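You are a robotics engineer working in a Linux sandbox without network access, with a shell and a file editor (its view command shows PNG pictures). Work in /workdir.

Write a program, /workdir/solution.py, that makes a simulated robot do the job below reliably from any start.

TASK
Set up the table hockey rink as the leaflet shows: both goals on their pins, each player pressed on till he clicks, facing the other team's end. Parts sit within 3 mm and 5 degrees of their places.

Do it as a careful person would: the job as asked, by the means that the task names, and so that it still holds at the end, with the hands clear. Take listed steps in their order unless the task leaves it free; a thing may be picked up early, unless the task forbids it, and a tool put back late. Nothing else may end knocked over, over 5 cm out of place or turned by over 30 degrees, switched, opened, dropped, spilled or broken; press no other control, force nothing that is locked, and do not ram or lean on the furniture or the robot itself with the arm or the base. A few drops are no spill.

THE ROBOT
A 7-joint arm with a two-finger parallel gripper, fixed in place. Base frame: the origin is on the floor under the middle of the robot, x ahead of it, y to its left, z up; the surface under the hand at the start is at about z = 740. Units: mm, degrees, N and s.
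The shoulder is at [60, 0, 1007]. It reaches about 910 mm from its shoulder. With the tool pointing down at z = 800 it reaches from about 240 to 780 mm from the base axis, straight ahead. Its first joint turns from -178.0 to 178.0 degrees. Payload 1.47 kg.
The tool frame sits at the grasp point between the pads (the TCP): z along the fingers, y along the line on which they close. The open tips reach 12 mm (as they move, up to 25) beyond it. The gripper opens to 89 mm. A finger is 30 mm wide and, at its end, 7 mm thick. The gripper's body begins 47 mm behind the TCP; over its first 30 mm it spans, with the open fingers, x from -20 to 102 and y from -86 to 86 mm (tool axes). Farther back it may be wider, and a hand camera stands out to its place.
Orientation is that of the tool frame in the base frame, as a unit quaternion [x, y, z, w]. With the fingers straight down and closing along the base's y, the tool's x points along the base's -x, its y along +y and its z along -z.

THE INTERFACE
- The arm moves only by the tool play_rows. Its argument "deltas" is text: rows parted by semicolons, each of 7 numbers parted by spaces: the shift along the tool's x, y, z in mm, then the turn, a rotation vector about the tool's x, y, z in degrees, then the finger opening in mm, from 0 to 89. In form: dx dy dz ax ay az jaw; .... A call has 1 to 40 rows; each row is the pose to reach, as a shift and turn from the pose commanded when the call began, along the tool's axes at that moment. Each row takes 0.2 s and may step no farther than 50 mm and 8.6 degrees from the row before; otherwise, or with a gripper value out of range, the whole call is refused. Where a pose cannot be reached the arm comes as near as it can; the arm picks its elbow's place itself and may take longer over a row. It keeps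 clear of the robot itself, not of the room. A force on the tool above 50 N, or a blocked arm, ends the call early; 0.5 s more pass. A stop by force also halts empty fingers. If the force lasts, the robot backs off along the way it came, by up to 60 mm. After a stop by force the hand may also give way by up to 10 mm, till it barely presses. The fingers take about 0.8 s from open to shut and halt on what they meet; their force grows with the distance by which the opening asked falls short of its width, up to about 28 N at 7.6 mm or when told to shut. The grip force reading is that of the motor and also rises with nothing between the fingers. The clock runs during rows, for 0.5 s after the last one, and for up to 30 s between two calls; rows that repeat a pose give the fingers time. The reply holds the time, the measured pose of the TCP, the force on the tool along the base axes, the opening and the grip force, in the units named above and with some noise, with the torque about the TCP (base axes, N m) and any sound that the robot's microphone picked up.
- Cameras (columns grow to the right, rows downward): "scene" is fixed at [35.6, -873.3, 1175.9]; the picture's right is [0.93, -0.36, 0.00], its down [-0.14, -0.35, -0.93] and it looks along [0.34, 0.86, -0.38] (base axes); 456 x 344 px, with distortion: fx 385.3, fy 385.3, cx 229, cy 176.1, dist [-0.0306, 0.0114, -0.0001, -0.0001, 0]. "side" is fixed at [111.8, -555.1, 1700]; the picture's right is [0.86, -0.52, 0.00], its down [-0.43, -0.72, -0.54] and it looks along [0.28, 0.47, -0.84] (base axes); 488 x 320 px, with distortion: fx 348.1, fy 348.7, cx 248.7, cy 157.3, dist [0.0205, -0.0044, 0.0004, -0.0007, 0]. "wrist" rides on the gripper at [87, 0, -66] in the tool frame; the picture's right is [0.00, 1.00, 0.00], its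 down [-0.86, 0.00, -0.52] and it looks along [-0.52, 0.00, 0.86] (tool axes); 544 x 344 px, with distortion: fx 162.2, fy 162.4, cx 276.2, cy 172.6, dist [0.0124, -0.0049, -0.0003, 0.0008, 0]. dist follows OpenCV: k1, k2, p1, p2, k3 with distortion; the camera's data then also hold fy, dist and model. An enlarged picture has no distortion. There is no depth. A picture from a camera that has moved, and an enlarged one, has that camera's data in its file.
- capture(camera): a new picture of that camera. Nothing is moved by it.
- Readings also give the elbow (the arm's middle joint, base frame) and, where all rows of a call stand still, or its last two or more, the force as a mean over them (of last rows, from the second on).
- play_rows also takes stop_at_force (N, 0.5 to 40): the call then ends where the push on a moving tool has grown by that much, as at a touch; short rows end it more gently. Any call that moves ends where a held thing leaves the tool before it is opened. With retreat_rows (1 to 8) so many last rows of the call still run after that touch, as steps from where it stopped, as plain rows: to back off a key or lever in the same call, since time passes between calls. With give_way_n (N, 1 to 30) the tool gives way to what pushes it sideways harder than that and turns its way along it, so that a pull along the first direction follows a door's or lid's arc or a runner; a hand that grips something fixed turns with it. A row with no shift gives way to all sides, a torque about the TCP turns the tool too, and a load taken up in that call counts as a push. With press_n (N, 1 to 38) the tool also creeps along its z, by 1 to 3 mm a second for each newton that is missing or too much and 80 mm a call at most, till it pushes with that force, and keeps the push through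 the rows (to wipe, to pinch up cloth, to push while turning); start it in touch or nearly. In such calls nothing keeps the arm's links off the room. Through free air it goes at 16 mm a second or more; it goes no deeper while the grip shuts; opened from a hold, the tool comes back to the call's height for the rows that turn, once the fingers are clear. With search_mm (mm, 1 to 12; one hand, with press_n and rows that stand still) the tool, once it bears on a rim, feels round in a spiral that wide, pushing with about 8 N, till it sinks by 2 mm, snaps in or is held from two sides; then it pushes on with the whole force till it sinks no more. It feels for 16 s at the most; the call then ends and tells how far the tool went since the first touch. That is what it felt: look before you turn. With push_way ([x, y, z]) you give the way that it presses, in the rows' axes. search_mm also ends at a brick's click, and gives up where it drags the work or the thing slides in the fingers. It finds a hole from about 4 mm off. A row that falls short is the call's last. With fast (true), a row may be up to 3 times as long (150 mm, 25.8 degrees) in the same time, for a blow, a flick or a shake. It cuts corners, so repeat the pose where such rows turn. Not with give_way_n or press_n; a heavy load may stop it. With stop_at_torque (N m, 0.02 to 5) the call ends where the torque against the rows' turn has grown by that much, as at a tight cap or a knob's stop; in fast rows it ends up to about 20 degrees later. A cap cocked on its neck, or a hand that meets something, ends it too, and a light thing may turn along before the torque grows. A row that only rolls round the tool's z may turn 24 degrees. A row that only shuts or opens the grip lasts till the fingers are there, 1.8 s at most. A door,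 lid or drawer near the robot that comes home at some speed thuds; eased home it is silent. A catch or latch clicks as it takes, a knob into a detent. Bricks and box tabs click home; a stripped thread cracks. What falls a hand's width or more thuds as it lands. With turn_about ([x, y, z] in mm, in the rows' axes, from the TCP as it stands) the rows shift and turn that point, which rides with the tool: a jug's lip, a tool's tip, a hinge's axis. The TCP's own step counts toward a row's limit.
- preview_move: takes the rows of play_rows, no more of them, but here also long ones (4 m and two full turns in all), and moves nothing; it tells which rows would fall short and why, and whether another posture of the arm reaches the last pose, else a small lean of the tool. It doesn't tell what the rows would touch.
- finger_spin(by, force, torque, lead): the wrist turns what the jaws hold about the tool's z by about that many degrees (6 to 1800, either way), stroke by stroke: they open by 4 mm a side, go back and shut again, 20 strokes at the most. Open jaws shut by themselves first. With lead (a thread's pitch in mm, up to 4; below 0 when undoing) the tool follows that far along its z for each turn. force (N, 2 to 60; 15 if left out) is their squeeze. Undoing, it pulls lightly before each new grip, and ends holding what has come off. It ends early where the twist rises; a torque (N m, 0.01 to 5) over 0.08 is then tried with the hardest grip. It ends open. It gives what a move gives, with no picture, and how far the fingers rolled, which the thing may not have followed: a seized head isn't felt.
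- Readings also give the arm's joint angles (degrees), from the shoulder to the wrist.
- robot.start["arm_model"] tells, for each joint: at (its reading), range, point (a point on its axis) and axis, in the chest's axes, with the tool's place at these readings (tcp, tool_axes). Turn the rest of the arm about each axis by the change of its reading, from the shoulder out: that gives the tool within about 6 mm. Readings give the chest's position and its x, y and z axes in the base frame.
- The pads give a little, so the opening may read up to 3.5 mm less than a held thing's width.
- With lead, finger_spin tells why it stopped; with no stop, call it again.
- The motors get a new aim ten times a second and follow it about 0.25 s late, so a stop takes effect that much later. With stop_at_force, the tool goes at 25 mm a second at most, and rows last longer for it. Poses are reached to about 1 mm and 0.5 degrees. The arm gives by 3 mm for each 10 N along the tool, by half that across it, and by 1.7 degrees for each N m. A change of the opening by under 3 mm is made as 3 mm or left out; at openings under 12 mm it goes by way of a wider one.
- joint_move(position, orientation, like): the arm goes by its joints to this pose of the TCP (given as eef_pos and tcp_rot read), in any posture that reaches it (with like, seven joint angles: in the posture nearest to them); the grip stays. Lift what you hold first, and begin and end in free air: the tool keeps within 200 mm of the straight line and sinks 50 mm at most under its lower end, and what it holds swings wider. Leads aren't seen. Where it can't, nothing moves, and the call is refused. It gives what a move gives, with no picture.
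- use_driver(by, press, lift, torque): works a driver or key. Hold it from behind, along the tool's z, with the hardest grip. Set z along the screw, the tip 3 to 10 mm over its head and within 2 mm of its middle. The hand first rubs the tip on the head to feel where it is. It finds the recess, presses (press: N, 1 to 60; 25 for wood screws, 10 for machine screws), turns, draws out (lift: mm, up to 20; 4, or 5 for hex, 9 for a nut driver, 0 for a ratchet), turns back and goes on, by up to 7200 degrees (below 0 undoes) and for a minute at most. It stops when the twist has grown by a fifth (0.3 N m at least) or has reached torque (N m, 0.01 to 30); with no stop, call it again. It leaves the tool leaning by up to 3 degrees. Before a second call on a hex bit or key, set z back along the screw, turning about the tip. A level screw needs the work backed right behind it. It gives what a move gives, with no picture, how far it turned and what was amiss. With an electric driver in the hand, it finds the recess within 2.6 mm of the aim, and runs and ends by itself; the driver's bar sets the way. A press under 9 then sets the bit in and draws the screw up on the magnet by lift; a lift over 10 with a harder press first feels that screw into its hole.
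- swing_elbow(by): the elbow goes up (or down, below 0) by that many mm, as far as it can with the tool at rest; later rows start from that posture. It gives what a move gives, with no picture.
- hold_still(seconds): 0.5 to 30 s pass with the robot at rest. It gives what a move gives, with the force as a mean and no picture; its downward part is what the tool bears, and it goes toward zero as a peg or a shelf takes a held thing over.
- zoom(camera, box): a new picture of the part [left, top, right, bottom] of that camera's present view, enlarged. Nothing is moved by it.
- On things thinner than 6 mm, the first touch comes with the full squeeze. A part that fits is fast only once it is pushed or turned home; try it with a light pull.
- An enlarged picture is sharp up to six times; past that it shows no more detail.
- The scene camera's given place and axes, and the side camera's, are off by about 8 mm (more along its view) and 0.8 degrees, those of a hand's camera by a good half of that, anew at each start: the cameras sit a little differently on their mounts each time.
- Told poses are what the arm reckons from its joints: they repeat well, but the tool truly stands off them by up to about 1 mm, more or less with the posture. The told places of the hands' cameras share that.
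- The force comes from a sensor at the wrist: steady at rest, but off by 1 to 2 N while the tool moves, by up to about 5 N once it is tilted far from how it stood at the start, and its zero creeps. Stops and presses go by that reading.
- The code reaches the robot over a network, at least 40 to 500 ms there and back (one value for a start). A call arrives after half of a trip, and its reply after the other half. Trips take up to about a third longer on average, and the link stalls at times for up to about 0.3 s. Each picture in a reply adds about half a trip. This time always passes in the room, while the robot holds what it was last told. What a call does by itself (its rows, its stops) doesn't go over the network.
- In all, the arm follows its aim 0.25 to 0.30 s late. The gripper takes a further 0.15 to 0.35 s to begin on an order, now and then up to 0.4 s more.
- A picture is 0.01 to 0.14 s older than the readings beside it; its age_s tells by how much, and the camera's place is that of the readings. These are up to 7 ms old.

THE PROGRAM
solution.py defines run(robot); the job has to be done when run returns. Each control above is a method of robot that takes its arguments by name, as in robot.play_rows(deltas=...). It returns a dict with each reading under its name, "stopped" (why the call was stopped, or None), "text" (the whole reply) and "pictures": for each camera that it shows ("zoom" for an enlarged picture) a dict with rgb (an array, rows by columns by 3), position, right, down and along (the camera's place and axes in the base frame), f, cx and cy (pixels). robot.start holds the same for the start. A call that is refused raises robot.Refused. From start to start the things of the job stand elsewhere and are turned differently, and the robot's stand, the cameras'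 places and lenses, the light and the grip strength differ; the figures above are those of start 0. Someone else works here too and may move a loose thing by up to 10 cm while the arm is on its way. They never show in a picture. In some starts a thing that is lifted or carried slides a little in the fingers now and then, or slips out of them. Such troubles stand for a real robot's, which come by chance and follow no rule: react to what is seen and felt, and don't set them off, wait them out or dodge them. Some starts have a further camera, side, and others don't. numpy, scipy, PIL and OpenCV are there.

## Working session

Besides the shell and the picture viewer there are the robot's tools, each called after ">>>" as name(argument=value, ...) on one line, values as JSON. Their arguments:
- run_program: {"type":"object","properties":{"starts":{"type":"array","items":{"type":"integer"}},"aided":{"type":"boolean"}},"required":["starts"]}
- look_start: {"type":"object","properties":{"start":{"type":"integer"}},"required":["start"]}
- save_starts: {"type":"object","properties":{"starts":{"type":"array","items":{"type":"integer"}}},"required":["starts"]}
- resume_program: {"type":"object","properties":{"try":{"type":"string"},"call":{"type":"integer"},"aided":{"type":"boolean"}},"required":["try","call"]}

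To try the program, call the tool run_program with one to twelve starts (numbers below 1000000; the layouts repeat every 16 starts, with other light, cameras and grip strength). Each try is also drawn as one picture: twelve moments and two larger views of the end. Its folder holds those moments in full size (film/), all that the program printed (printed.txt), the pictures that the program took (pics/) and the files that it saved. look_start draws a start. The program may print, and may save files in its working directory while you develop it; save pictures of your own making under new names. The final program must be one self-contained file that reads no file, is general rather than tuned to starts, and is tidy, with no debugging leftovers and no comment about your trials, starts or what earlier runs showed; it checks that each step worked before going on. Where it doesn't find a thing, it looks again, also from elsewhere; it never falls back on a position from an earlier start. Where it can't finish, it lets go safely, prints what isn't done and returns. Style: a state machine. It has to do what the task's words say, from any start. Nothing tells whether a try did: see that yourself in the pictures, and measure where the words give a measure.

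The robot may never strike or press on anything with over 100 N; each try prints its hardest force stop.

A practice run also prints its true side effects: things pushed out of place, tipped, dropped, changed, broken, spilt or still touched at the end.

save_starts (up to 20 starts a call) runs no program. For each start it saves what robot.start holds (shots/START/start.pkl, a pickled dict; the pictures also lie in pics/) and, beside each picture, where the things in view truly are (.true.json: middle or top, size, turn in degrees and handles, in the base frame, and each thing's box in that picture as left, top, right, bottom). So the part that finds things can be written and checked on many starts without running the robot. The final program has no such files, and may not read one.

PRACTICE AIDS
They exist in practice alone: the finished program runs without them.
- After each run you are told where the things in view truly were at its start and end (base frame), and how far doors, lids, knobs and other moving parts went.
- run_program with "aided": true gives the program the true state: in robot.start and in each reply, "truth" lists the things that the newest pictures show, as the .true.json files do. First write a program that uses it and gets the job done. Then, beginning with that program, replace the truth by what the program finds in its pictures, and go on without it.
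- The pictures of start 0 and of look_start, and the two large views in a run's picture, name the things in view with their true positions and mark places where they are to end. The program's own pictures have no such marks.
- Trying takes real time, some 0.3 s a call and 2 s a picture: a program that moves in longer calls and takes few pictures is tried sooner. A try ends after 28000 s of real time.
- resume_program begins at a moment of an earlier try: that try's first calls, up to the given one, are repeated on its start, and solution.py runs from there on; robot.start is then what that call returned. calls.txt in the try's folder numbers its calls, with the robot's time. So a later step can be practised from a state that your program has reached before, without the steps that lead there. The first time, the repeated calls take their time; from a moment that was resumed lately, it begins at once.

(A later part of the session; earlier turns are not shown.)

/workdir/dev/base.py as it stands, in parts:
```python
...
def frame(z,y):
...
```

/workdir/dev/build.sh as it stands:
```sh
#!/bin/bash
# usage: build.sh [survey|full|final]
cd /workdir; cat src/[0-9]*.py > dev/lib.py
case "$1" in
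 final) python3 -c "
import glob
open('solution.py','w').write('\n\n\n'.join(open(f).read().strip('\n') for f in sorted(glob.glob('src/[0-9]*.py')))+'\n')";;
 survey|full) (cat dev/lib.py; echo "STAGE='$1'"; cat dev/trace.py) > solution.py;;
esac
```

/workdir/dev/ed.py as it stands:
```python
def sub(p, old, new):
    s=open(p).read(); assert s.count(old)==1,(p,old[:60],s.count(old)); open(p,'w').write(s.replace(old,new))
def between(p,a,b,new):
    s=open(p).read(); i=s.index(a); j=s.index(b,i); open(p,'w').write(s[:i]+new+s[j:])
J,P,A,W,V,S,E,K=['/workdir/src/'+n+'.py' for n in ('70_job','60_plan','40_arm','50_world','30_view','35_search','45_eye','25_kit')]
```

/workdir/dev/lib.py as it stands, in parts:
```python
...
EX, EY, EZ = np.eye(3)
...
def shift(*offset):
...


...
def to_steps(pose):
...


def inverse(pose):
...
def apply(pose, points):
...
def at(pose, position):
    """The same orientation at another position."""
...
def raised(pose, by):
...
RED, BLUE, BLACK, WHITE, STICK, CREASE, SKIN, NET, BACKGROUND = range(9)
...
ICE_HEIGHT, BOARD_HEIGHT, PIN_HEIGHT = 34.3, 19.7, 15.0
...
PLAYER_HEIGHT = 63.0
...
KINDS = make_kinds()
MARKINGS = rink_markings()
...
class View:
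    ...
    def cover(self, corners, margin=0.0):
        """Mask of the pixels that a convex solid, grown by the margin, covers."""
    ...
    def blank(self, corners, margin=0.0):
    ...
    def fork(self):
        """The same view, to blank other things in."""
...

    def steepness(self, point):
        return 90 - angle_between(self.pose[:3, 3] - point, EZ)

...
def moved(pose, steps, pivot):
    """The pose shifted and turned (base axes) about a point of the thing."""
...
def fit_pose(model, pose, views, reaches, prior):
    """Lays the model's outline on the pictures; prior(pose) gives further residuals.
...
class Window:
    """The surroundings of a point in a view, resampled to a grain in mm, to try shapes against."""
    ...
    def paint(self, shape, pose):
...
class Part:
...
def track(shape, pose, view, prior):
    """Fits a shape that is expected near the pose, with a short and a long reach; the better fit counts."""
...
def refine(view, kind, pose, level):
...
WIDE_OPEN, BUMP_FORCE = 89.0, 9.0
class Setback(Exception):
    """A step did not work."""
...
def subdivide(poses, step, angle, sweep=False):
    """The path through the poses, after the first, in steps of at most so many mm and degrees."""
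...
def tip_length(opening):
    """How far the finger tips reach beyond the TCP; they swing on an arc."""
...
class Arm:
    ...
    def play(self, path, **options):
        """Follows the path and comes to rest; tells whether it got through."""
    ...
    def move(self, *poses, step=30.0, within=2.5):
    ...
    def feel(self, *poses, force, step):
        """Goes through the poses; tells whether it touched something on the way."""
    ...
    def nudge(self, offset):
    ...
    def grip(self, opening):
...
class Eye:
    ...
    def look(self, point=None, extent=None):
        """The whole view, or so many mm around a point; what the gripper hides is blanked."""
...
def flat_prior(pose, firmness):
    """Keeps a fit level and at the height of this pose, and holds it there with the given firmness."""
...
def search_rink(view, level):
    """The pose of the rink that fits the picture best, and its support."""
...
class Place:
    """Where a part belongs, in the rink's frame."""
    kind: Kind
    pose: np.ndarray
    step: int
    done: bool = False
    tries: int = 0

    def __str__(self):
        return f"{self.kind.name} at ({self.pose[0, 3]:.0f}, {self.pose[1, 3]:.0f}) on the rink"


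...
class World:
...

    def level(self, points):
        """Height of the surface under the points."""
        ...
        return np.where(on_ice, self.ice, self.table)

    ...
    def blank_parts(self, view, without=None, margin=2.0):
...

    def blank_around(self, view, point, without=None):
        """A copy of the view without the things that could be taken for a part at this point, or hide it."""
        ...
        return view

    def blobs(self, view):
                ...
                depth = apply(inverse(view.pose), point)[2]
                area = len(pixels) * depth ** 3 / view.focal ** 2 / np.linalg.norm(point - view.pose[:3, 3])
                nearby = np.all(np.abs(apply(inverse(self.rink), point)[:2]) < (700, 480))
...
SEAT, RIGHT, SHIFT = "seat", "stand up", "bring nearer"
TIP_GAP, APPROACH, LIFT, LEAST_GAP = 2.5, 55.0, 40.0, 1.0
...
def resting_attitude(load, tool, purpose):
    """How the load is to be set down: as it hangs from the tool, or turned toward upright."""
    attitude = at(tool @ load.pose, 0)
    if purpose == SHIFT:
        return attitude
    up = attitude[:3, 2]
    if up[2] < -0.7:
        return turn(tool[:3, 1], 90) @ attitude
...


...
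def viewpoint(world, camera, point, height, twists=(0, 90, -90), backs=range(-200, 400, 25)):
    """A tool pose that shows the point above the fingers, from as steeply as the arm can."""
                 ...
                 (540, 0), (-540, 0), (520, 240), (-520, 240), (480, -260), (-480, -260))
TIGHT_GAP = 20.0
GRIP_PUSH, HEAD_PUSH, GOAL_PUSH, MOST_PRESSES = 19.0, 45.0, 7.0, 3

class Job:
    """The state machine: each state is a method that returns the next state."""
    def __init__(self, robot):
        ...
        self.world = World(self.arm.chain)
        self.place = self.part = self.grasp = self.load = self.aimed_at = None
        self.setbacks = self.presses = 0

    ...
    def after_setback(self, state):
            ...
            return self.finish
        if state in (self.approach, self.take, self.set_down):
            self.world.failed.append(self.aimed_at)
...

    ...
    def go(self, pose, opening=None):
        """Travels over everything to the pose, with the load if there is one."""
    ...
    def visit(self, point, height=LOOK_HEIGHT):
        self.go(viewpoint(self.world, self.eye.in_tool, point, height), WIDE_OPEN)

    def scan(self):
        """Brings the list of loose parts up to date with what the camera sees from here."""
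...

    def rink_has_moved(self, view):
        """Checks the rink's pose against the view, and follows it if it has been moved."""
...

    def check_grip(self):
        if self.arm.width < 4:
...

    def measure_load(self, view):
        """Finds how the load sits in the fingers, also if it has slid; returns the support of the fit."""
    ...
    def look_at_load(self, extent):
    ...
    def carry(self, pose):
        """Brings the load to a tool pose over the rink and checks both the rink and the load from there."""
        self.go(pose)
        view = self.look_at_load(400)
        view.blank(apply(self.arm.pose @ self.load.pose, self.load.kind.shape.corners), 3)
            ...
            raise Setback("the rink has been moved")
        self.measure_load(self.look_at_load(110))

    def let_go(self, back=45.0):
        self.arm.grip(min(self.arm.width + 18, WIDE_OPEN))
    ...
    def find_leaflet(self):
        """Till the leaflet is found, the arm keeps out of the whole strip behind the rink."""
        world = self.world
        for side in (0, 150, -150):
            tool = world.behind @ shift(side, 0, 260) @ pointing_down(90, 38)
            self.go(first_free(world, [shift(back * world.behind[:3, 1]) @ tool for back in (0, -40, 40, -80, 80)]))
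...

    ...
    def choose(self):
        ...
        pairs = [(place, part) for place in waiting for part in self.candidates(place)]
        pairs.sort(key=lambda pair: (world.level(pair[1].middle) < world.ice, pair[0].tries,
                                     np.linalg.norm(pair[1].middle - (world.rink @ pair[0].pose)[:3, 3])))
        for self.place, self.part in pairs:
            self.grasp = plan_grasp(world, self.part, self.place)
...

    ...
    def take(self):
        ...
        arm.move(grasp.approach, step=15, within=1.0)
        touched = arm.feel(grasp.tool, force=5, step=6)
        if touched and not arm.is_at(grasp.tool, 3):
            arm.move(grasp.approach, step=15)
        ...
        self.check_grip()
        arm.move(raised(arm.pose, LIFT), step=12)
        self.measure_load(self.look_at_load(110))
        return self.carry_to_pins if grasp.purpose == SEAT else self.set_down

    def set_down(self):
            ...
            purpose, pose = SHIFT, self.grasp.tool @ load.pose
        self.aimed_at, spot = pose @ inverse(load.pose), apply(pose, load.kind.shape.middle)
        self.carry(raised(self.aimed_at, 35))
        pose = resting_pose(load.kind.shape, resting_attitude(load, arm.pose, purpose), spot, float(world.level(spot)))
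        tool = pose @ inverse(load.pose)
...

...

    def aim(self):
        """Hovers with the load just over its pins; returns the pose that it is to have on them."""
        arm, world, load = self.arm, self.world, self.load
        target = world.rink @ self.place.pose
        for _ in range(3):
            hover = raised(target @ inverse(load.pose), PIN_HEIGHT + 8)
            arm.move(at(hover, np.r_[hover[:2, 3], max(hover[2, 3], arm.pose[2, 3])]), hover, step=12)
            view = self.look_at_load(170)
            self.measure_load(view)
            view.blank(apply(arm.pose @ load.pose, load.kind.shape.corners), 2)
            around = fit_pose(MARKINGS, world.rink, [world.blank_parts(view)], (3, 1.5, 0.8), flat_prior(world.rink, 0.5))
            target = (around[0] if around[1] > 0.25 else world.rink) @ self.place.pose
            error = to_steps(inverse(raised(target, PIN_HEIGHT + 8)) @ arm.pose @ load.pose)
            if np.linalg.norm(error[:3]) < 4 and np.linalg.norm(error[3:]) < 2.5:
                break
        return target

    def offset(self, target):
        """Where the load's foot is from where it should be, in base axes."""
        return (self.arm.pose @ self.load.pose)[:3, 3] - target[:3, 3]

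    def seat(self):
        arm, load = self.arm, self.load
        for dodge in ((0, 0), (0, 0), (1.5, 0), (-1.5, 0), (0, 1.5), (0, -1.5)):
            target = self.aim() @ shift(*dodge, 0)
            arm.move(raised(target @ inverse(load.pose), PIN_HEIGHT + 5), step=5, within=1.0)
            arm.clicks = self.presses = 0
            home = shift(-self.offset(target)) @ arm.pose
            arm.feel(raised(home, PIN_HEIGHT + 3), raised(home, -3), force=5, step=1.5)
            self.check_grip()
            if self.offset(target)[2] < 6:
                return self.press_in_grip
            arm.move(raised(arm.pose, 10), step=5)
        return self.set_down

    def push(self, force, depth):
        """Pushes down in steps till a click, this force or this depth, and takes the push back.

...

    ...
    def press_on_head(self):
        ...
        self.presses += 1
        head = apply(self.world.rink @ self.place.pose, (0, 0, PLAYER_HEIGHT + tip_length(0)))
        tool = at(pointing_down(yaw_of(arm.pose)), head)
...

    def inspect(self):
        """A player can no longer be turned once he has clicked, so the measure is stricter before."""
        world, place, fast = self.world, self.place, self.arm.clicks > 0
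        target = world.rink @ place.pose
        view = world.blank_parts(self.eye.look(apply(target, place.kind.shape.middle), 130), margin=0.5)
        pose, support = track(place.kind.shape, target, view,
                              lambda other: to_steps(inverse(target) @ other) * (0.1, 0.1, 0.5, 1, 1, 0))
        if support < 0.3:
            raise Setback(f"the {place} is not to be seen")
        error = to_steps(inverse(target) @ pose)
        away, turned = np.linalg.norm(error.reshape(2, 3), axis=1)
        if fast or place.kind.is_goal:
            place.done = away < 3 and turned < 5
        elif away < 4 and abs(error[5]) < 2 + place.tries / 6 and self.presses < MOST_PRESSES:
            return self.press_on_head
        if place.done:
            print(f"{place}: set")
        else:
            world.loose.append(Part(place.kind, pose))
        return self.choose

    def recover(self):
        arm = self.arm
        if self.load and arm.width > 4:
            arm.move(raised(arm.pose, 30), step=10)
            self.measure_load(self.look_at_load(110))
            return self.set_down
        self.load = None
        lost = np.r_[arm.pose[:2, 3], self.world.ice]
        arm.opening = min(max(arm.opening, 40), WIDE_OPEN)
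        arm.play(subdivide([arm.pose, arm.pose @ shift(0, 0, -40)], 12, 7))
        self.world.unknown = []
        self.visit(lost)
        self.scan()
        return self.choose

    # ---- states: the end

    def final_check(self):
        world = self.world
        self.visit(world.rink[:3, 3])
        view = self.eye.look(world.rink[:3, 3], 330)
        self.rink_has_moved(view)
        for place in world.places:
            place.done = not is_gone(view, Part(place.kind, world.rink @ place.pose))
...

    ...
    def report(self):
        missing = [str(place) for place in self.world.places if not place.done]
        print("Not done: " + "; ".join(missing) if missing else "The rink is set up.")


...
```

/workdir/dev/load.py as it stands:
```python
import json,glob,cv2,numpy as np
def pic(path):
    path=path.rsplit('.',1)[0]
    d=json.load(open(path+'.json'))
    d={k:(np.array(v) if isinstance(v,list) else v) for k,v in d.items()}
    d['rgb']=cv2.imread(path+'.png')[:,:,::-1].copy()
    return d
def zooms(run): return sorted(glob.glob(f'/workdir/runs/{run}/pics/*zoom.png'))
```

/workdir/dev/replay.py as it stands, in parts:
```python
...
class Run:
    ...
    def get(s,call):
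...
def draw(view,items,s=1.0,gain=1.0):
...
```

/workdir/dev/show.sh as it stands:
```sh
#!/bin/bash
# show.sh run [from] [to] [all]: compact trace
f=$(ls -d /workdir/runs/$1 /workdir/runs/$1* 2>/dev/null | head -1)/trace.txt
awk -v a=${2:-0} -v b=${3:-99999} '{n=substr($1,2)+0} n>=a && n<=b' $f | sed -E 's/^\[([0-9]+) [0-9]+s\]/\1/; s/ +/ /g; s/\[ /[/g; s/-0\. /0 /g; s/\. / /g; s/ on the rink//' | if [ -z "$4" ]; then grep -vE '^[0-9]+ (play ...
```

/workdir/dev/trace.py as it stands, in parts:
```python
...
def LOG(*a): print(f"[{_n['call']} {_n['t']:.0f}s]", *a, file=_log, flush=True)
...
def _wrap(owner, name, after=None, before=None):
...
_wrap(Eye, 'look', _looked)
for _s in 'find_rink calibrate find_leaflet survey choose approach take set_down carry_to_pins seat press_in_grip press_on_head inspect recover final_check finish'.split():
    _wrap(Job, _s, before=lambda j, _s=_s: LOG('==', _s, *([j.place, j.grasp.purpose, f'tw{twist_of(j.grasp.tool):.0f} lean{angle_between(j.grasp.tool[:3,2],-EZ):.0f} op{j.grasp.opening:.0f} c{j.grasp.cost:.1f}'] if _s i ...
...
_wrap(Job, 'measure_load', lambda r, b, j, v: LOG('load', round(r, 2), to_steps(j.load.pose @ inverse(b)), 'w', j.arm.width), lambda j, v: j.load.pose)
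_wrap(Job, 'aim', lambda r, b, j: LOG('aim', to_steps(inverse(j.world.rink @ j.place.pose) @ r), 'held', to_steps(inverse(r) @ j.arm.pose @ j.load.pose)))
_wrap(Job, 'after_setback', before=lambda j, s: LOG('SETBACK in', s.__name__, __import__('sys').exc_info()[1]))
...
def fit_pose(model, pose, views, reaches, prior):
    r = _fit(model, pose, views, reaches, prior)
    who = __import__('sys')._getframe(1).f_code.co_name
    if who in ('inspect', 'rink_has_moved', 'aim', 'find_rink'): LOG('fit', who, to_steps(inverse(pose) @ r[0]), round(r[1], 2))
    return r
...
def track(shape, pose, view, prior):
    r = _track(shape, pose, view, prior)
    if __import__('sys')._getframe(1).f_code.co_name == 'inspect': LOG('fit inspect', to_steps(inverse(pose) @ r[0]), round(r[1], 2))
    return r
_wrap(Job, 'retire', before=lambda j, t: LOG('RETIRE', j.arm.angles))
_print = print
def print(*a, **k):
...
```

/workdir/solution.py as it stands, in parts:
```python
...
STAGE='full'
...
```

```bash
cd /workdir/dev && cat tid.py; time python3 tid.py 015_start9 2>&1 | tail -60
```

```text
"""Re-runs recognise on all identify pictures of a batch."""
from replay import *
import re,time
from multiprocessing import Pool
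def one(d):
    r=Run(os.path.basename(d)); out=[]
    for m in list(re.finditer(r'\[(\d+) \d+s\] identify \[(.*?)\] (.*?) \[(.*?)\] up\[(.*?)\] x\[(.*?)\] s([\d.]+) o(-?\d+) (\w+)',open(d+'/trace.txt').read()))[:18]:
        v,w,l=r.get(int(m[1])); p=np.array(m[2].split(),float); col=BLUE if 'blue' in m[3] else RED
        part=recognise(w.blank_around(v,p),[k for k in KINDS.values() if k.colour==col],p,float(w.level(p)),30)
        dist=np.linalg.norm(part.middle-np.array(m[4].split(),float)); dx=angle_between(part.pose[:3,0],eval(m[6]))
        same=part.kind.name==m[3] and dist<4 and dx<12 and part.trusted==(m[9]=='OK')
        out.append((same,part.kind.name,part.support,part.overlap,part.trusted))
        if not same: print(d[-7:],m[1],'was',m[3],m[7],m[8],m[9],'now',part.kind.name,f'{part.support:.2f} {part.overlap:.0f}',part.trusted,f'd{dist:.0f} a{dx:.0f}',flush=True)
    return out
if __name__=='__main__':
    o=sum(Pool(4).map(one,sorted(glob.glob(f'/workdir/runs/{sys.argv[1]}*'))),[])
    print(len(o),sum(x[0] for x in o))
    for k in KINDS: print(k,np.percentile([x[2] for x in o if x[1]==k and x[4]],[0,10,50]).round(2).tolist(),np.percentile([x[3] for x in o if x[1]==k and x[4]],[0,10,50]))
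_start9 88 was goal 0.44 1429 OK now goal 0.85 1803 True d7 a86
_start9 93 was goal 0.41 1636 OK now goal 0.76 1839 True d5 a0
_start9 98 was goal 0.41 1594 OK now goal 0.81 1808 True d5 a0
_start9 103 was goal 0.39 1596 NO now goal 0.78 1807 True d5 a0
_start9 104 was goal 0.63 1564 OK now goal 0.85 1805 True d13 a90
_start9 109 was goal 0.45 1505 OK now goal 0.78 1841 True d10 a0
_start9 117 was goal 0.47 1460 OK now goal 0.82 1803 True d7 a84
_start9 122 was goal 0.41 1632 OK now goal 0.75 1839 True d5 a0
18 10
goal [0.68, 0.75, 0.79] [1688.4 1791.2 1807.6]
red goalie [0.58, 0.58, 0.58] [946.1 946.1 946.1]
red skater [0.64, 0.65, 0.69] [641.3 645.8 664.1]
blue goalie [0.77, 0.77, 0.77] [826.3 826.3 826.3]
blue skater [0.73, 0.73, 0.74] [527. 541. 597.]
real	0m46.475s
user	1m0.271s
sys	0m0.133s
```

```bash
cd /workdir/dev && cat > e16.py <<'EOF'
from ed import *
sub(P,'''    attitude = at(tool @ load.pose, 0)
    if purpose == SHIFT:
        return attitude
    up = attitude[:3, 2]
''','''    attitude = at(tool @ load.pose, 0)
    up = attitude[:3, 2]
    if purpose == SHIFT and up[2] < 0.85:
        return attitude
''')
sub(W,'''    """Where a part belongs, in the rink's frame."""''','''    """Where a part belongs, in the rink's frame; it is askew if it is fast there but out of true."""''')
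sub(W,'''    done: bool = False
''','''    done: bool = False
    askew: bool = False
''')
sub(J,"self.place = self.part = self.grasp = self.load = self.aimed_at = None","self.place = self.part = self.grasp = self.load = self.aimed_at = self.target = None")
sub(J,"self.go(viewpoint(self.world, self.eye.in_tool, point, height), WIDE_OPEN)","self.go(viewpoint(self.world, self.eye.in_tool, point, height), None if self.load else WIDE_OPEN)")
between(J,"    def rink_has_moved","    def check_grip",'''    def bare(self, view):
        """A copy of the view without the parts that stand around or hang in the fingers."""
        view = self.world.blank_parts(view.fork())
        if self.load:
            view.blank(apply(self.arm.pose @ self.load.pose, self.load.kind.shape.corners), 2.5)
        return view

    def fit_rink(self, guess, view):
        return fit_pose(MARKINGS, guess, [self.bare(view)], (6, 3, 1.5), flat_prior(guess, 0))

    def rink_is_in_place(self, view):
        pose, support = self.fit_rink(self.world.rink, view)
        return support > 0.2 and np.abs(to_steps(inverse(self.world.rink) @ pose)).max() < 3

    def locate_rink(self):
        """Looks at the rink from above and follows it if it has been moved."""
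        world = self.world
        self.visit(world.rink[:3, 3])
        if not self.rink_is_in_place(self.eye.look(world.rink[:3, 3], 330)):
            guess, _ = search_rink(self.bare(self.eye.look()), world.ice)
            pose, support = self.fit_rink(guess, self.eye.look(guess[:3, 3], 330))
            if support < 0.3:
                raise Setback("the rink is not to be seen")
            world.rink = pose

''')
between(J,"        view = self.look_at_load(400)","        self.measure_load(self.look_at_load(110))\n\n    def let_go",'''        if not self.rink_is_in_place(self.look_at_load(400)):
            on_rink = inverse(self.world.rink) @ pose
            self.locate_rink()
            self.go(self.world.rink @ on_rink)
''')
sub(J,'''        world = self.world
        waiting = [place for place in world.places if not place.done]
''','''        world, self.arm.clicks = self.world, 0
        waiting = [place for place in world.places if not place.done]
''')
sub(J,'''        pairs.sort(key=lambda pair: (world.level(pair[1].middle) < world.ice, pair[0].tries,
                                     np.linalg.norm(pair[1].middle - (world.rink @ pair[0].pose)[:3, 3])))
''','''        pairs.sort(key=lambda pair: (world.level(pair[1].middle) < world.ice,
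                                     world.distance(*pair) + 40 * pair[0].tries))
''')
sub(W,'''    def level(self, points):''','''    def distance(self, place, part):
        return np.linalg.norm(part.pose[:3, 3] - (self.rink @ place.pose)[:3, 3])

    def level(self, points):''')
sub(J,'''        touched = arm.feel(grasp.tool, force=5, step=6)
''','''        unloaded = arm.force[2]
        touched = arm.feel(grasp.tool, force=5, step=6)
''')
sub(J,'''        arm.move(raised(arm.pose, LIFT), step=12)
        self.measure_load(self.look_at_load(110))
        return self.carry_to_pins if grasp.purpose == SEAT else self.set_down
''','''        arm.nudge(TRIAL_LIFT * EZ)
        if unloaded - arm.force[2] > STUCK_PULL:
            return self.leave_stuck
        arm.move(raised(arm.pose, LIFT - TRIAL_LIFT), step=12)
        self.measure_load(self.look_at_load(110))
        return self.carry_to_pins if grasp.purpose == SEAT else self.set_down

    def leave_stuck(self):
        """What does not come up is not forced; a player who is fast on a pin of his own is pressed home there."""
        world, part = self.world, self.part
        self.arm.nudge((1 - TRIAL_LIFT) * EZ)
        self.let_go()
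        place = min(world.places, key=lambda place: world.distance(place, part))
        if part.kind.is_goal or place.kind is not part.kind or world.distance(place, part) > 6:
            raise Setback("the part is stuck")
        self.place, self.target, place.done = place, world.rink @ place.pose, True
        return self.press_on_head
''')
sub(J,"if state in (self.approach, self.take, self.set_down):","if state in (self.approach, self.take, self.leave_stuck, self.set_down):")
sub(J,"TIGHT_GAP = 20.0\n","TIGHT_GAP, TRIAL_LIFT, STUCK_PULL = 20.0, 5.0, 5.0\n")
sub(J,'''        self.aimed_at, spot = pose @ inverse(load.pose), apply(pose, load.kind.shape.middle)
        self.carry(raised(self.aimed_at, 35))
''','''        self.aimed_at = pose @ inverse(load.pose)
        middle = apply(load.pose, load.kind.shape.middle)
        self.carry(raised(self.aimed_at, 35))
        spot = apply(arm.pose, middle)
''')
between(J,"    def aim(self):","    def push(",'''    def aim(self):
        """Hovers with the load just over its pins and takes its target from the markings around them."""
        arm, world, load = self.arm, self.world, self.load
        self.target = world.rink @ self.place.pose
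        for _ in range(3):
            hover = raised(self.target @ inverse(load.pose), PIN_HEIGHT + 8)
            arm.move(at(hover, np.r_[hover[:2, 3], max(hover[2, 3], arm.pose[2, 3])]), hover, step=12)
            view = self.look_at_load(170)
            self.measure_load(view)
            rink, support = track(MARKINGS, world.rink, self.bare(view), flat_prior(world.rink, 0.5))
            self.target = (rink if support > 0.25 else world.rink) @ self.place.pose
            error = to_steps(inverse(raised(self.target, PIN_HEIGHT + 8)) @ arm.pose @ load.pose)
            if np.linalg.norm(error[:3]) < 4 and np.linalg.norm(error[3:]) < 2.5:
                break

    def offset(self, target):
        """Where the load's foot is from where it should be, in base axes."""
        return (self.arm.pose @ self.load.pose)[:3, 3] - target[:3, 3]

    def seat(self):
        arm, load, self.presses = self.arm, self.load, 0
        for dodge in ((0, 0), (0, 0), (1.5, 0), (-1.5, 0), (0, 1.5), (0, -1.5)):
            self.aim()
            target = self.target @ shift(*dodge, 0)
            arm.move(raised(target @ inverse(load.pose), PIN_HEIGHT + 5), step=5, within=1.0)
            home = shift(-self.offset(target)) @ arm.pose
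            arm.feel(raised(home, PIN_HEIGHT + 3), raised(home, -3), force=5, step=1.5)
            self.check_grip()
            if arm.clicks or self.offset(target)[2] < 6:
                return self.press_in_grip
            arm.move(raised(arm.pose, 10), step=5)
        return self.set_down

''')
sub(J,"head = apply(self.world.rink @ self.place.pose, (0, 0, PLAYER_HEIGHT + tip_length(0)))","head = apply(self.target, (0, 0, PLAYER_HEIGHT + tip_length(0)))")
between(J,"    def inspect(self):","    # ---- states: the end",'''    def inspect(self):
        """A player who has clicked can no longer be turned, so the measure is stricter before."""
        world, place, target = self.world, self.place, self.target
        view = world.blank_parts(self.eye.look(apply(target, place.kind.shape.middle), 130), place, margin=0.5)
        pose, support = track(place.kind.shape, target, view,
                              lambda other: to_steps(inverse(target) @ other) * (0.1, 0.1, 0.5, 1, 1, 0))
        error = to_steps(inverse(target) @ pose)
        away, turned = np.linalg.norm(error.reshape(2, 3), axis=1)
        seen, true = support > 0.3, away < 3 and turned < 5
        if place.done or self.arm.clicks or (place.kind.is_goal and seen and true):
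            place.done, place.askew = True, seen and not true
            print(f"{place}: set")
        elif not seen:
            raise Setback(f"the {place} is not to be seen")
        elif not place.kind.is_goal and away < 4 and abs(error[5]) < 2 + place.tries / 6 and self.presses < MOST_PRESSES:
            return self.press_on_head
        else:
            world.loose.append(Part(place.kind, pose))
        return self.choose

    def recover(self):
        arm = self.arm
        if arm.clicks:
            self.place.done = True
        elif self.load and arm.width > 4:
            arm.move(raised(arm.pose, 30), step=10)
            self.measure_load(self.look_at_load(110))
            return self.set_down
        self.load = None
        lost = np.r_[arm.pose[:2, 3], self.world.ice]
        arm.grip(min(max(arm.opening, 40), WIDE_OPEN))
        arm.play(subdivide([arm.pose, arm.pose @ shift(0, 0, -40)], 12, 7))
        self.world.unknown = []
        self.visit(lost)
        self.scan()
        return self.choose

''')
sub(J,'''        self.visit(world.rink[:3, 3])
        view = self.eye.look(world.rink[:3, 3], 330)
        self.rink_has_moved(view)
''','''        self.locate_rink()
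        view = self.eye.look(world.rink[:3, 3], 330)
''')
sub(J,"for place in self.world.places if not place.done]\n        print","for place in self.world.places if place.askew or not place.done]\n        print")
EOF
python3 e16.py && grep -n "blank_parts" ../src/*.py
```

```text
../src/50_world.py:97:    def blank_parts(self, view, without=None, margin=2.0):
../src/50_world.py:105:        view = self.blank_parts(view.fork(), without)
../src/50_world.py:114:        view = self.blank_parts(view.fork(), margin=6.0)
../src/70_job.py:124:        view = self.world.blank_parts(view.fork())
../src/70_job.py:434:        view = world.blank_parts(self.eye.look(apply(target, place.kind.shape.middle), 130), place, margin=0.5)
```

```bash
cd /workdir/dev && python3 - <<'EOF'
from ed import *
sub(J,"130), place, margin=0.5)","130), margin=0.5)")
T='/workdir/dev/trace.py'
sub(T,"approach take set_down","approach take leave_stuck set_down")
sub(T,"if who in ('inspect', 'rink_has_moved', 'aim', 'find_rink')","if who in ('fit_rink', 'find_rink')")
sub(T,"""    if __import__('sys')._getframe(1).f_code.co_name == 'inspect': LOG('fit inspect', to_steps(inverse(pose) @ r[0]), round(r[1], 2))""","""    who = __import__('sys')._getframe(1).f_code.co_name
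    if who in ('inspect', 'aim'): LOG('fit', who, to_steps(inverse(pose) @ r[0]), round(r[1], 2))""")
sub(T,"""LOG('aim', to_steps(inverse(j.world.rink @ j.place.pose) @ r), 'held', to_steps(inverse(r) @ j.arm.pose @ j.load.pose)))""","""LOG('aim', to_steps(inverse(j.world.rink @ j.place.pose) @ j.target), 'held', to_steps(inverse(j.target) @ j.arm.pose @ j.load.pose)))""")
sub(T,"""_print = print""","""_wrap(Job, 'locate_rink', before=lambda j: LOG('LOCATE'))
_wrap(Arm, 'nudge', lambda r, b, a, o: LOG('trial lift', round(a.force[2] - __import__('sys')._getframe(2).f_locals['unloaded'], 1)) if __import__('sys')._getframe(2).f_code.co_name == 'take' else None)
if STAGE == 'stress':
    _inspect, _seen = Job.inspect, set()
    def inspect(j):
        nxt = _inspect(j)
        key = (id(j.place), j.place.done)
        if not j.place.kind.is_goal and key not in _seen and (nxt == j.press_on_head or (j.place.done and j.place.step == 1)):
            _seen.add(key); LOG('FORCED regrasp', j.place.done)
            j.world.loose.append(Part(j.place.kind, raised(j.target, 0 if j.place.done else 2))); j.place.done = False
            return j.choose
        return nxt
    Job.inspect = inspect
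_print = print""")
EOF
sed -i 's/survey|full) (cat/survey|full|stress) (cat/' build.sh; ./build.sh stress; cd ..; python3 -c "import solution" ; rm -f trace.txt
```

```text
(no output)
```

>>> run_program(starts=[9,24])

```text
start 9: the program ran to its end; ended at 636 s after 289 calls; force stops 0; side effects: none; picture: runs/016_start9/film.png
truly, at the start (base frame, mm): table hockey rink middle [579.0, 162.0, 767.0], turned 89.0 degrees; hockey goal middle [726.0, 534.0, 762.0], turned -107.0 degrees; hockey goal middle [704.0, -195.0, 762.0], turned 22.0 degrees; red hockey goalie middle [364.0, -68.0, 752.0], turned 87.0 degrees; red hockey skater middle [383.0, 272.0, 754.0], turned 18.0 degrees; red hockey skater middle [374.0, 347.0, 754.0], turned -79.0 degrees; red hockey skater middle [495.0, -200.0, 754.0], turned 122.0 degrees; blue hockey goalie middle [548.0, 577.0, 752.0], turned -8.0 degrees; blue hockey skater middle [417.0, -220.0, 751.0], turned -132.0 degrees; blue hockey skater middle [354.0, 46.0, 751.0], turned 149.0 degrees; blue hockey skater middle [379.0, 462.0, 751.0], turned 104.0 degrees
truly, at the end (base frame, mm): table hockey rink middle [579.0, 162.0, 767.0], turned 89.0 degrees; hockey goal middle [583.0, 357.0, 796.0], turned -91.0 degrees; hockey goal middle [576.0, -34.0, 796.0], turned 89.0 degrees; red hockey goalie middle [576.0, 7.0, 806.0], turned 88.0 degrees; red hockey skater middle [383.0, 272.0, 754.0], turned 18.0 degrees; red hockey skater middle [374.0, 347.0, 754.0], turned -79.0 degrees; red hockey skater middle [495.0, -200.0, 754.0], turned 122.0 degrees; blue hockey goalie middle [582.0, 316.0, 807.0], turned 88.0 degrees; blue hockey skater middle [417.0, -220.0, 751.0], turned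 -132.0 degrees; blue hockey skater middle [354.0, 46.0, 751.0], turned 149.0 degrees; blue hockey skater middle [379.0, 462.0, 751.0], turned 104.0 degrees; leaflet middle [857.0, 179.0, 873.0], turned -92.0 degrees
Not done: blue goalie at (158, -0) on the rink; red skater at (85, 98) on the rink; red skater at (-85, 50) on the rink; red skater at (-35, -15) on t setbacks 0

start 24: the program ran to its end; ended at 1463 s after 879 calls; force stops 0; side effects: none; picture: runs/016_start24/film.png
truly, at the start (base frame, mm): table hockey rink middle [449.0, 295.0, 767.0], turned -42.0 degrees; hockey goal middle [336.0, 682.0, 762.0], turned 105.0 degrees; hockey goal middle [852.0, 105.0, 762.0], turned 130.0 degrees; red hockey goalie middle [704.0, 286.0, 752.0], turned -2.0 degrees; red hockey skater middle [178.0, 285.0, 754.0], turned -64.0 degrees; red hockey skater middle [192.0, 656.0, 754.0], turned -85.0 degrees; red hockey skater middle [655.0, -33.0, 754.0], turned 154.0 degrees; blue hockey goalie middle [73.0, 483.0, 752.0], turned 42.0 degrees; blue hockey skater middle [786.0, 13.0, 751.0], turned -160.0 degrees; blue hockey skater middle [588.0, -82.0, 751.0], turned 64.0 degrees; blue hockey skater middle [81.0, 585.0, 751.0], turned 96.0 degrees
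truly, at the end (base frame, mm): table hockey rink middle [448.0, 294.0, 767.0], turned -42.0 degrees; hockey goal middle [303.0, 426.0, 796.0], turned -42.0 degrees; hockey goal middle [593.0, 163.0, 796.0], turned 138.0 degrees; red hockey goalie middle [334.0, 398.0, 806.0], turned -43.0 degrees; red hockey skater middle [582.0, 305.0, 806.0], turned -42.0 degrees; red hockey skater middle [417.0, 302.0, 806.0], turned -42.0 degrees; red hockey skater middle [424.0, 384.0, 806.0], turned -42.0 degrees; blue hockey goalie middle [562.0, 191.0, 806.0], turned -42.0 degrees; blue hockey skater middle [479.0, 287.0, 806.0], turned -41.0 degrees; blue hockey skater middle [472.0, 205.0, 806.0], turned -43.0 degrees; blue hockey skater middle [314.0, 284.0, 806.0], turned -41.0 degrees; leaflet middle [728.0, 498.0, 873.0], turned -42.0 degrees
The rink is set up. setbacks 0
```

```bash
cd /workdir && grep -hE 'trial lift|FORCED|leave_stuck|LOCATE|SETBACK|PRINT' runs/016_start24/trace.txt | tr '\n' ' ' | sed 's/on the rink//g' | cut -c1-3500; echo; dev/show.sh 016_start9 170 400
```

```text
[48 98s] trial lift -0.0 [65 129s] trial lift 0.1 [84 160s] PRINT goal at (180, -0) : set [91 176s] trial lift -0.0 [111 214s] trial lift -0.2 [129 240s] PRINT goal at (-180, 0) : set [136 259s] trial lift -1.1 [156 296s] trial lift -0.2 [177 337s] trial lift -0.1 [195 362s] PRINT red goalie at (-158, 0) : set [195 362s] FORCED regrasp True [203 373s] trial lift -8.3 [203 373s] == leave_stuck [229 411s] PRINT red goalie at (-158, 0) : set [242 442s] trial lift -0.2 [263 485s] trial lift 0.0 [284 515s] PRINT blue goalie at (158, -0) : set [284 515s] FORCED regrasp True [292 527s] trial lift -9.3 [292 527s] == leave_stuck [319 566s] PRINT blue goalie at (158, -0) : set [326 581s] trial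 lift -0.1 [354 638s] trial lift -0.1 [376 669s] FORCED regrasp False [384 686s] trial lift -0.1 [422 737s] PRINT red skater at (85, 98) : set [433 760s] trial lift -0.3 [451 800s] trial lift -0.0 [472 829s] FORCED regrasp False [480 841s] trial lift 0.0 [516 890s] PRINT red skater at (-35, -15) : set [525 908s] trial lift -0.1 [550 959s] trial lift 0.0 [570 988s] PRINT red skater at (-85, 50) : set [578 1005s] trial lift 0.1 [598 1040s] trial lift -0.1 [620 1075s] FORCED regrasp False [628 1086s] trial lift -0.1 [664 1135s] PRINT blue skater at (85, -50) : set [671 1151s] trial lift -0.1 [690 1185s] trial lift -0.1 [719 1229s] trial lift -0.0 [739 1254s] FORCED regrasp False [747 1266s] trial lift -0.1 [781 1312s] PRINT blue skater at (-85, -98) : set [788 1326s] trial lift -0.1 [807 1362s] trial lift -0.3 [828 1391s] FORCED regrasp False [836 1403s] trial lift 0.0 [875 1456s] PRINT blue skater at (35, 15) : set [875 1456s] LOCATE [879 1463s] PRINT The rink is set up. 

182 == inspect
183 fit inspect [0 0 0 0 0 0.] 0.0
183 PRINT red goalie at (-158, 0): set
183 == choose
183 == approach blue goalie at (158, -0) stand up tw-146 lean20 op36 c0.0
189 look_again True [0.5 -0.5 -3.2 0.1 -0.3 0.9]
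190 scan 7 loose []
190 == take blue goalie at (158, -0) stand up tw-146 lean20 op36 c0.0
194 trial lift -0.1
196 load 0.26 [0 0 0 0 0 0.] w 20.7
196 == set_down
199 fit fit_rink [0 -1.6 0 0 0 0.1] 0.37
200 load 0.25 [0 0 0 0 0 0.] w 20.7
203 play_ [641.7 135.4 826.4] w 20.7 F [0.9 0.5 0.2] q [-7, 55, -2, 75, 61, 91, -135] TOUCH 
205 == choose
205 == approach blue goalie at (158, -0) seat tw-5 lean0 op42 c0.0
209 look_again True [-0.4 -3.9 0 0.1 -0.1 4 ]
210 scan 7 loose []
210 == take blue goalie at (158, -0) seat tw-1 lean0 op42 c0.0
214 trial lift -0.1
216 load 0.62 [-0.4 0.4 0.5 1.3 -0.1 -0.2] w 24.3
216 == carry_to_pins
218 fit fit_rink [0.7 -1 0 0 0 0.1] 0.55
219 load 0.51 [-0.2 0 -0.8 -0.3 0.3 -0.5] w 24.3
219 == seat
221 load 0.5 [0.2 -0.4 -0.4 -0.4 -0.1 -0.8] w 24.3
221 fit aim [0.4 -0.8 0 0 0 0 ] 0.42
221 aim [-0.4 0.7 0 0 0 0 ] held [0.8 -0.4 22.8 -0.1 0.1 0.6]
223 play_ [581.7 318.4 831.2] w 24.3 F [0.8 0.2 0.3] q [61, 43, -40, 88, 31, 61, 105] TOUCH 
223 == press_in_grip
235 == inspect
236 fit inspect [-0.8 -0.1 0.6 0 -0.3 -1.5] 0.63
236 FORCED regrasp False
236 == choose
236 == approach blue goalie at (158, -0) seat tw-122 lean0 op42 c0.0
239 look_again False [0 0 0 0 0 0.]
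242 identify [591.7 314.5 788.8] blue goalie [581.5 315.4 806.3] up[0.0, 0.0, 1.0] x[-0.04, -1.0, 0.0] s0.60 o254 OK 1.9s
242 scan 7 loose []
242 == choose
242 == approach blue goalie at (158, -0) seat tw-123 lean0 op42 c0.0
244 look_again False [0 0 0 0 0 0.]
247 identify [591.8 314.3 788.8] blue goalie [581.3 315.3 806.3] up[0.0, 0.0, 1.0] x[-0.04, -1.0, 0.0] s0.62 o252 OK 1.9s
247 scan 7 loose []
247 == choose
247 == approach blue goalie at (158, -0) seat tw-123 lean0 op42 c0.0
249 look_again False [0 0 0 0 0 0.]
252 identify [592.1 314.5 788.8] blue goalie [581.3 315 806.3] up[0.0, 0.0, 1.0] x[-0.04, -1.0, 0.0] s0.61 o247 OK 1.9s
252 scan 7 loose []
252 == choose
252 == approach blue goalie at (158, -0) seat tw-124 lean0 op42 c0.0
254 look_again False [0 0 0 0 0 0.]
257 identify [591.4 314.4 788.8] blue goalie [581.2 315.1 806.3] up[-0.0, 0.0, 1.0] x[-0.04, -1.0, 0.0] s0.64 o256 OK 1.8s
257 scan 7 loose []
257 == choose
257 == approach blue goalie at (158, -0) seat tw-123 lean0 op42 c0.0
259 look_again False [0 0 0 0 0 0.]
261 scan 6 loose []
261 == choose
263 identify [591.7 314 788.8] blue goalie [581.2 315.2 806.3] up[-0.0, 0.0, 1.0] x[-0.04, -1.0, 0.0] s0.62 o255 OK 1.9s
263 scan 7 loose []
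263 == approach blue goalie at (158, -0) seat tw-124 lean0 op42 c0.0
265 look_again False [0 0 0 0 0 0.]
268 identify [592.1 315 788.8] blue goalie [581.4 315.3 806.3] up[0.0, 0.0, 1.0] x[-0.04, -1.0, 0.0] s0.63 o256 OK 2.0s
268 scan 7 loose []
268 == choose
268 == approach blue goalie at (158, -0) seat tw-124 lean0 op42 c0.0
270 look_again False [0 0 0 0 0 0.]
273 identify [591.7 314.1 788.8] blue goalie [581.3 315.2 806.3] up[0.0, 0.0, 1.0] x[-0.04, -1.0, 0.0] s0.61 o248 OK 1.9s
273 scan 7 loose []
273 == choose
273 == approach blue goalie at (158, -0) seat tw-123 lean0 op42 c0.0
275 look_again False [0 0 0 0 0 0.]
278 identify [591.8 314.1 788.8] blue goalie [581.3 315.1 806.3] up[0.0, 0.0, 1.0] x[-0.04, -1.0, 0.0] s0.62 o245 OK 1.9s
278 scan 7 loose []
278 == choose
278 == approach blue goalie at (158, -0) seat tw-123 lean0 op42 c0.0
280 look_again False [0 0 0 0 0 0.]
283 identify [591.8 314.2 788.8] blue goalie [581.3 315.3 806.3] up[0.0, 0.0, 1.0] x[-0.04, -1.0, 0.0] s0.61 o254 OK 2.0s
283 scan 7 loose []
283 == choose
283 == approach blue goalie at (158, -0) seat tw-123 lean0 op42 c0.0
285 look_again False [0 0 0 0 0 0.]
288 identify [592.3 315.3 788.8] blue goalie [581.4 315.3 806.3] up[0.0, 0.0, 1.0] x[-0.04, -1.0, 0.0] s0.59 o247 OK 2.0s
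288 scan 7 loose []
288 == choose
288 == finish
289 PRINT Not done: blue goalie at (158, -0); red skater at (85, 98) on the rink; red skater at (-85, 50) on the rink; red skater at (-35, -15) on the rink; blue skater at (-85, -98) on the rink; blue skater at (85, -50) on the ri
289 cpu 83
```

```bash
cd /workdir/dev && cat > t1.py <<'EOF'
from replay import *
r=Run('016_start9'); ims=[]
for c in (244,247,236,196):
    v,w,l=r.get(c)
    if c==196:
        ims.append(draw(v,[(KINDS[l['load'][0]].shape,l['tool']@l['load'][1])])); continue
    if c==236:
        vv=w.blank_parts(v,margin=0.5); ims.append(draw(vv,[(KINDS['blue goalie'].shape,w.rink@w.places[3].pose)])); continue
    if c==247:
        p=np.array([591.8,314.3,788.8]); ims.append(draw(w.blank_around(v,p),[])); continue
    part=[p for p in w.loose if p.kind.name=='blue goalie'][0]
    vv=w.blank_around(v,part.middle,part); f=refine(vv,part.kind,part.pose,w.ice); print(c,f.support,f.overlap,to_steps(inverse(part.pose)@f.pose))
    ims.append(draw(vv,[(part.kind.shape,f.pose)]))
cv2.imwrite('/workdir/v/a.png',np.vstack([np.hstack(ims[:2]),np.hstack(ims[2:])]))
EOF
python3 t1.py
```

```text
244 0.6719895601272583 13.571747589111327 [-2.1 -0.4  0.   0.1 -0.  -0.4]
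```

View /workdir/v/a.png

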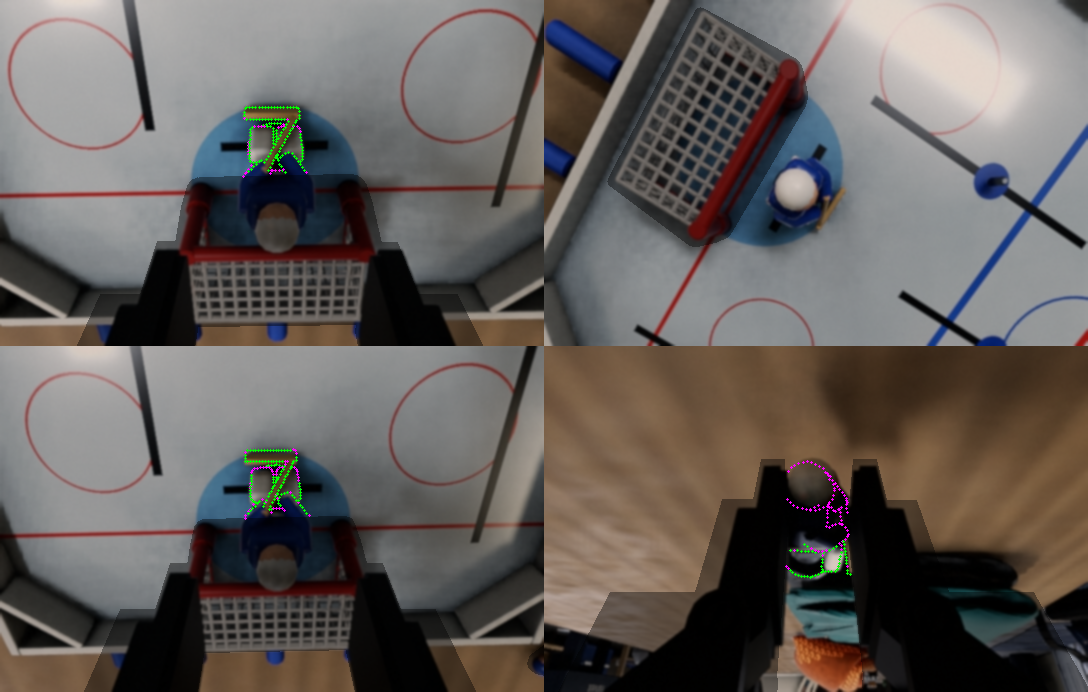

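```bash
cd /workdir/dev && python3 - <<'EOF'
from ed import *
between(W,"    def blank_parts(","    def blank_around(",'''    def blank_parts(self, view, without=None, margin=2.0):
        """Blanks the known parts, but for the one without and for what is behind that one."""
        for part in self.loose + self.seated:
            if part is not without:
                mask = view.cover(apply(part.pose, part.kind.shape.corners), margin)
                if without and view.distance(without.middle) < view.distance(part.middle) + 2:
                    mask &= ~view.cover(apply(without.pose, without.kind.shape.corners), 4)
                view.free[mask] = 0
        return view

''')
sub(V,'''    def steepness(self, point):''','''    def distance(self, point):
        return np.linalg.norm(self.pose[:3, 3] - point)

    def steepness(self, point):''')
sub(W,"/ np.linalg.norm(point - view.pose[:3, 3])","/ view.distance(point)")
sub(J,'''        view = world.blank_parts(self.eye.look(apply(target, place.kind.shape.middle), 130), margin=0.5)
''','''        expected = Part(place.kind, target)
        view = world.blank_parts(self.eye.look(expected.middle, 130), expected, 0.5)
''')
EOF
./build.sh full; cat > t2.py <<'EOF'
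from replay import *
import re
for name in ['016_start9','016_start24','015_start3','015_start30','015_start31','015_start6','015_start28','015_start29']:
    r=Run(name); out=[]
    for m in re.finditer(r'\[(\d+) \d+s\] fit inspect \[(.*?)\] ([\d.]+)',open(r.dir+'/trace.txt').read()):
        v,w,l=r.get(int(m[1])); pl=w.places[l['place']]
        if pl.step!=1: continue
        t=w.rink@pl.pose; e=Part(pl.kind,t); vv=w.blank_parts(v,e,0.5)
        p,s=track(pl.kind.shape,t,vv,lambda o:to_steps(inverse(t)@o)*(0.1,0.1,0.5,1,1,0))
        f=refine(w.blank_around(v,e.middle,e),pl.kind,t,w.ice)
        out.append(f"{pl.kind.name[0]} old {m[2].split()[-1]}/{m[3]} new {to_steps(inverse(t)@p)[5]:.1f}/{s:.2f} z{to_steps(inverse(t)@p)[2]:.1f} o{f.overlap:.0f}")
    print(name,' | '.join(out))
EOF
python3 t2.py; ls ../runs/015_start3; 
```

```text
016_start9 r old -0.9/0.75 new -1.2/0.75 z-0.6 o363 | r old 0./0.0 new -1.0/0.78 z-0.2 o375 | b old -1.5/0.63 new -1.4/0.65 z0.5 o109
016_start24 r old -0.5/0.75 new -0.9/0.81 z0.2 o326 | r old 0./0.0 new -0.6/0.82 z0.1 o410 | b old 0.4/0.73 new 0.5/0.76 z-0.2 o389 | b old 0./0.0 new 0.5/0.77 z-0.3 o402
015_start3 b old 2.4/0.79 new 2.2/0.74 z-0.1 o356 | b old 2.1/0.75 new 1.9/0.74 z-0.2 o353 | b old 2.3/0.77 new 2.2/0.74 z-0.4 o357 | r old -1.9/0.69 new -1.9/0.70 z0.8 o240 | r old -1.4/0.77 new -1.3/0.79 z0.1 o334
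015_start30 r old -0.9/0.72 new -0.6/0.78 z1.0 o345 | r old -0.5/0.78 new -0.5/0.82 z0.4 o432 | b old 1.8/0.78 new 1.7/0.77 z0.3 o408 | b old 2.4/0.79 new 2.5/0.80 z-0.3 o427
015_start31 b old 0.4/0.83 new 0.2/0.83 z-0.5 o406 | r old -1.9/0.72 new -1.9/0.76 z0.7 o257 | r old -1.9/0.78 new -2.0/0.79 z0.2 o321
015_start6 b old 2.1/0.78 new 2.0/0.78 z0.2 o428 | b old 2.3/0.79 new 2.1/0.81 z-0.1 o448 | r old -1.4/0.72 new -1.1/0.77 z0.5 o243 | r old -1.4/0.75 new -1.5/0.80 z0.2 o312
015_start28 b old -1.4/0.78 new -1.3/0.78 z0.5 o408 | b old -1./0.76 new -1.2/0.79 z-0.0 o402 | r old -0.9/0.77 new -1.1/0.76 z-0.1 o221
015_start29 r old -0.6/0.75 new -0.5/0.77 z0.7 o206 | r old -0.5/0.79 new -0.5/0.84 z0.2 o279 | b old 0.6/0.49 new 0.6/0.49 z-0.1 o-65 | b old -0.1/0.66 new -0.1/0.66 z-0.6 o-9
calls.txt
end.pkl
film
film.png
looks.pkl
pics
printed.txt
solution.py
start.pkl
trace.txt
```

```bash
cd /workdir/dev && cat > t3.py <<'EOF'
from replay import *
import re
from multiprocessing import Pool
def ratio(view,part):
    window = Window(view, part.middle, 0, 1.0)
    coloured = window.paint(part.kind.shape, part.pose) == part.kind.colour
    seen = window.free[coloured].sum()
    return seen/coloured.sum(), window.merits[part.kind.colour][coloured].sum()/max(seen,1)
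def one(d):
    r=Run(os.path.basename(d)); out=[]
    txt=open(r.dir+'/trace.txt').read()
    for m in re.finditer(r'\[(\d+) \d+s\] look_again True',txt):
        c=int(m[1]); v,w,l=r.get(c); v2,w2,l2=r.get(c+1)
        ch=[i for i,(a,b) in enumerate(zip(l['loose'],l2['loose'])) if not np.allclose(a[1],b[1])]
        if not ch: continue
        part=w2.loose[ch[0]]; f=refine(w2.blank_around(v,part.middle,part),part.kind,part.pose,float(w.level(part.middle)))
        out.append((os.path.basename(d),c,part.kind.name,f.support,f.overlap,*ratio(w2.blank_around(v,part.middle,part),part),*ratio(w2.blank_around(v2,part.middle,part),part)))
    return out
if __name__=='__main__':
    o=sum(Pool(2).map(one,sorted(glob.glob('/workdir/runs/01[56]*'))),[])
    print(len(o))
    for key in (3,4,6,8):
        print('key',key)
        for x in sorted(o,key=lambda x:x[key])[:5]: print('  ',x[:3],np.round(x[3:],2).tolist())
EOF
python3 t3.py
```

```text
224
key 3
   ('015_start30', 108, 'red goalie') [0.5, 405.38, 1.0, 0.54, 1.0, 0.25]
   ('016_start9', 189, 'blue goalie') [0.55, 299.77, 1.0, 0.1, 1.0, -0.21]
   ('015_start6', 126, 'blue goalie') [0.55, 331.03, 1.0, 0.54, 1.0, 0.14]
   ('015_start31', 400, 'blue skater') [0.55, 527.82, 1.0, 0.22, 1.0, -0.02]
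   ('015_start24', 204, 'blue goalie') [0.56, 359.43, 1.0, 0.05, 1.0, -0.24]
key 4
   ('015_start3', 112, 'blue goalie') [0.58, 92.43, 1.0, -0.3, 1.0, -0.68]
   ('016_start24', 666, 'blue skater') [0.66, 193.34, 1.0, 0.1, 1.0, -0.26]
   ('016_start24', 573, 'blue skater') [0.64, 270.97, 1.0, 0.12, 1.0, -0.19]
   ('016_start9', 189, 'blue goalie') [0.55, 299.77, 1.0, 0.1, 1.0, -0.21]
   ('015_start29', 213, 'blue goalie') [0.65, 301.85, 1.0, 0.57, 1.0, 0.24]
key 6
   ('015_start3', 112, 'blue goalie') [0.58, 92.43, 1.0, -0.3, 1.0, -0.68]
   ('015_start24', 204, 'blue goalie') [0.56, 359.43, 1.0, 0.05, 1.0, -0.24]
   ('016_start24', 666, 'blue skater') [0.66, 193.34, 1.0, 0.1, 1.0, -0.26]
   ('016_start9', 189, 'blue goalie') [0.55, 299.77, 1.0, 0.1, 1.0, -0.21]
   ('016_start24', 236, 'blue goalie') [0.59, 496.87, 1.0, 0.11, 1.0, -0.23]
key 8
   ('015_start3', 112, 'blue goalie') [0.58, 92.43, 1.0, -0.3, 1.0, -0.68]
   ('015_start3', 439, 'blue skater') [0.65, 307.38, 1.0, 0.17, 1.0, -0.28]
   ('016_start24', 666, 'blue skater') [0.66, 193.34, 1.0, 0.1, 1.0, -0.26]
   ('015_start24', 204, 'blue goalie') [0.56, 359.43, 1.0, 0.05, 1.0, -0.24]
   ('016_start24', 236, 'blue goalie') [0.59, 496.87, 1.0, 0.11, 1.0, -0.23]
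```

```bash
cd /workdir/dev && cat > t1.py <<'EOF'
from replay import *
ims=[]
for name,c in (('015_start3',112),('015_start3',113),('016_start24',666)):
    r=Run(name); v,w,l=r.get(c)
    a=np.clip(v.rgb,0,255).astype(np.uint8)[:,:,::-1]
    m=(np.dstack([v.maps[BLUE],v.maps[BLACK],v.maps[RED]])*255).astype(np.uint8)
    ims.append(np.hstack([a,m]))
    print(np.percentile(v.rgb.max(-1),60), v.rgb[v.maps[BLUE]>0.2].mean(0))
cv2.imwrite('/workdir/v/a.png',np.vstack(ims))
EOF
python3 t1.py
```

```text
102.80249 [23.3 32.  67.4]
127.767586 [ 55.8  82.5 145.2]
167.78433 [30.1 45.6 95.8]
```

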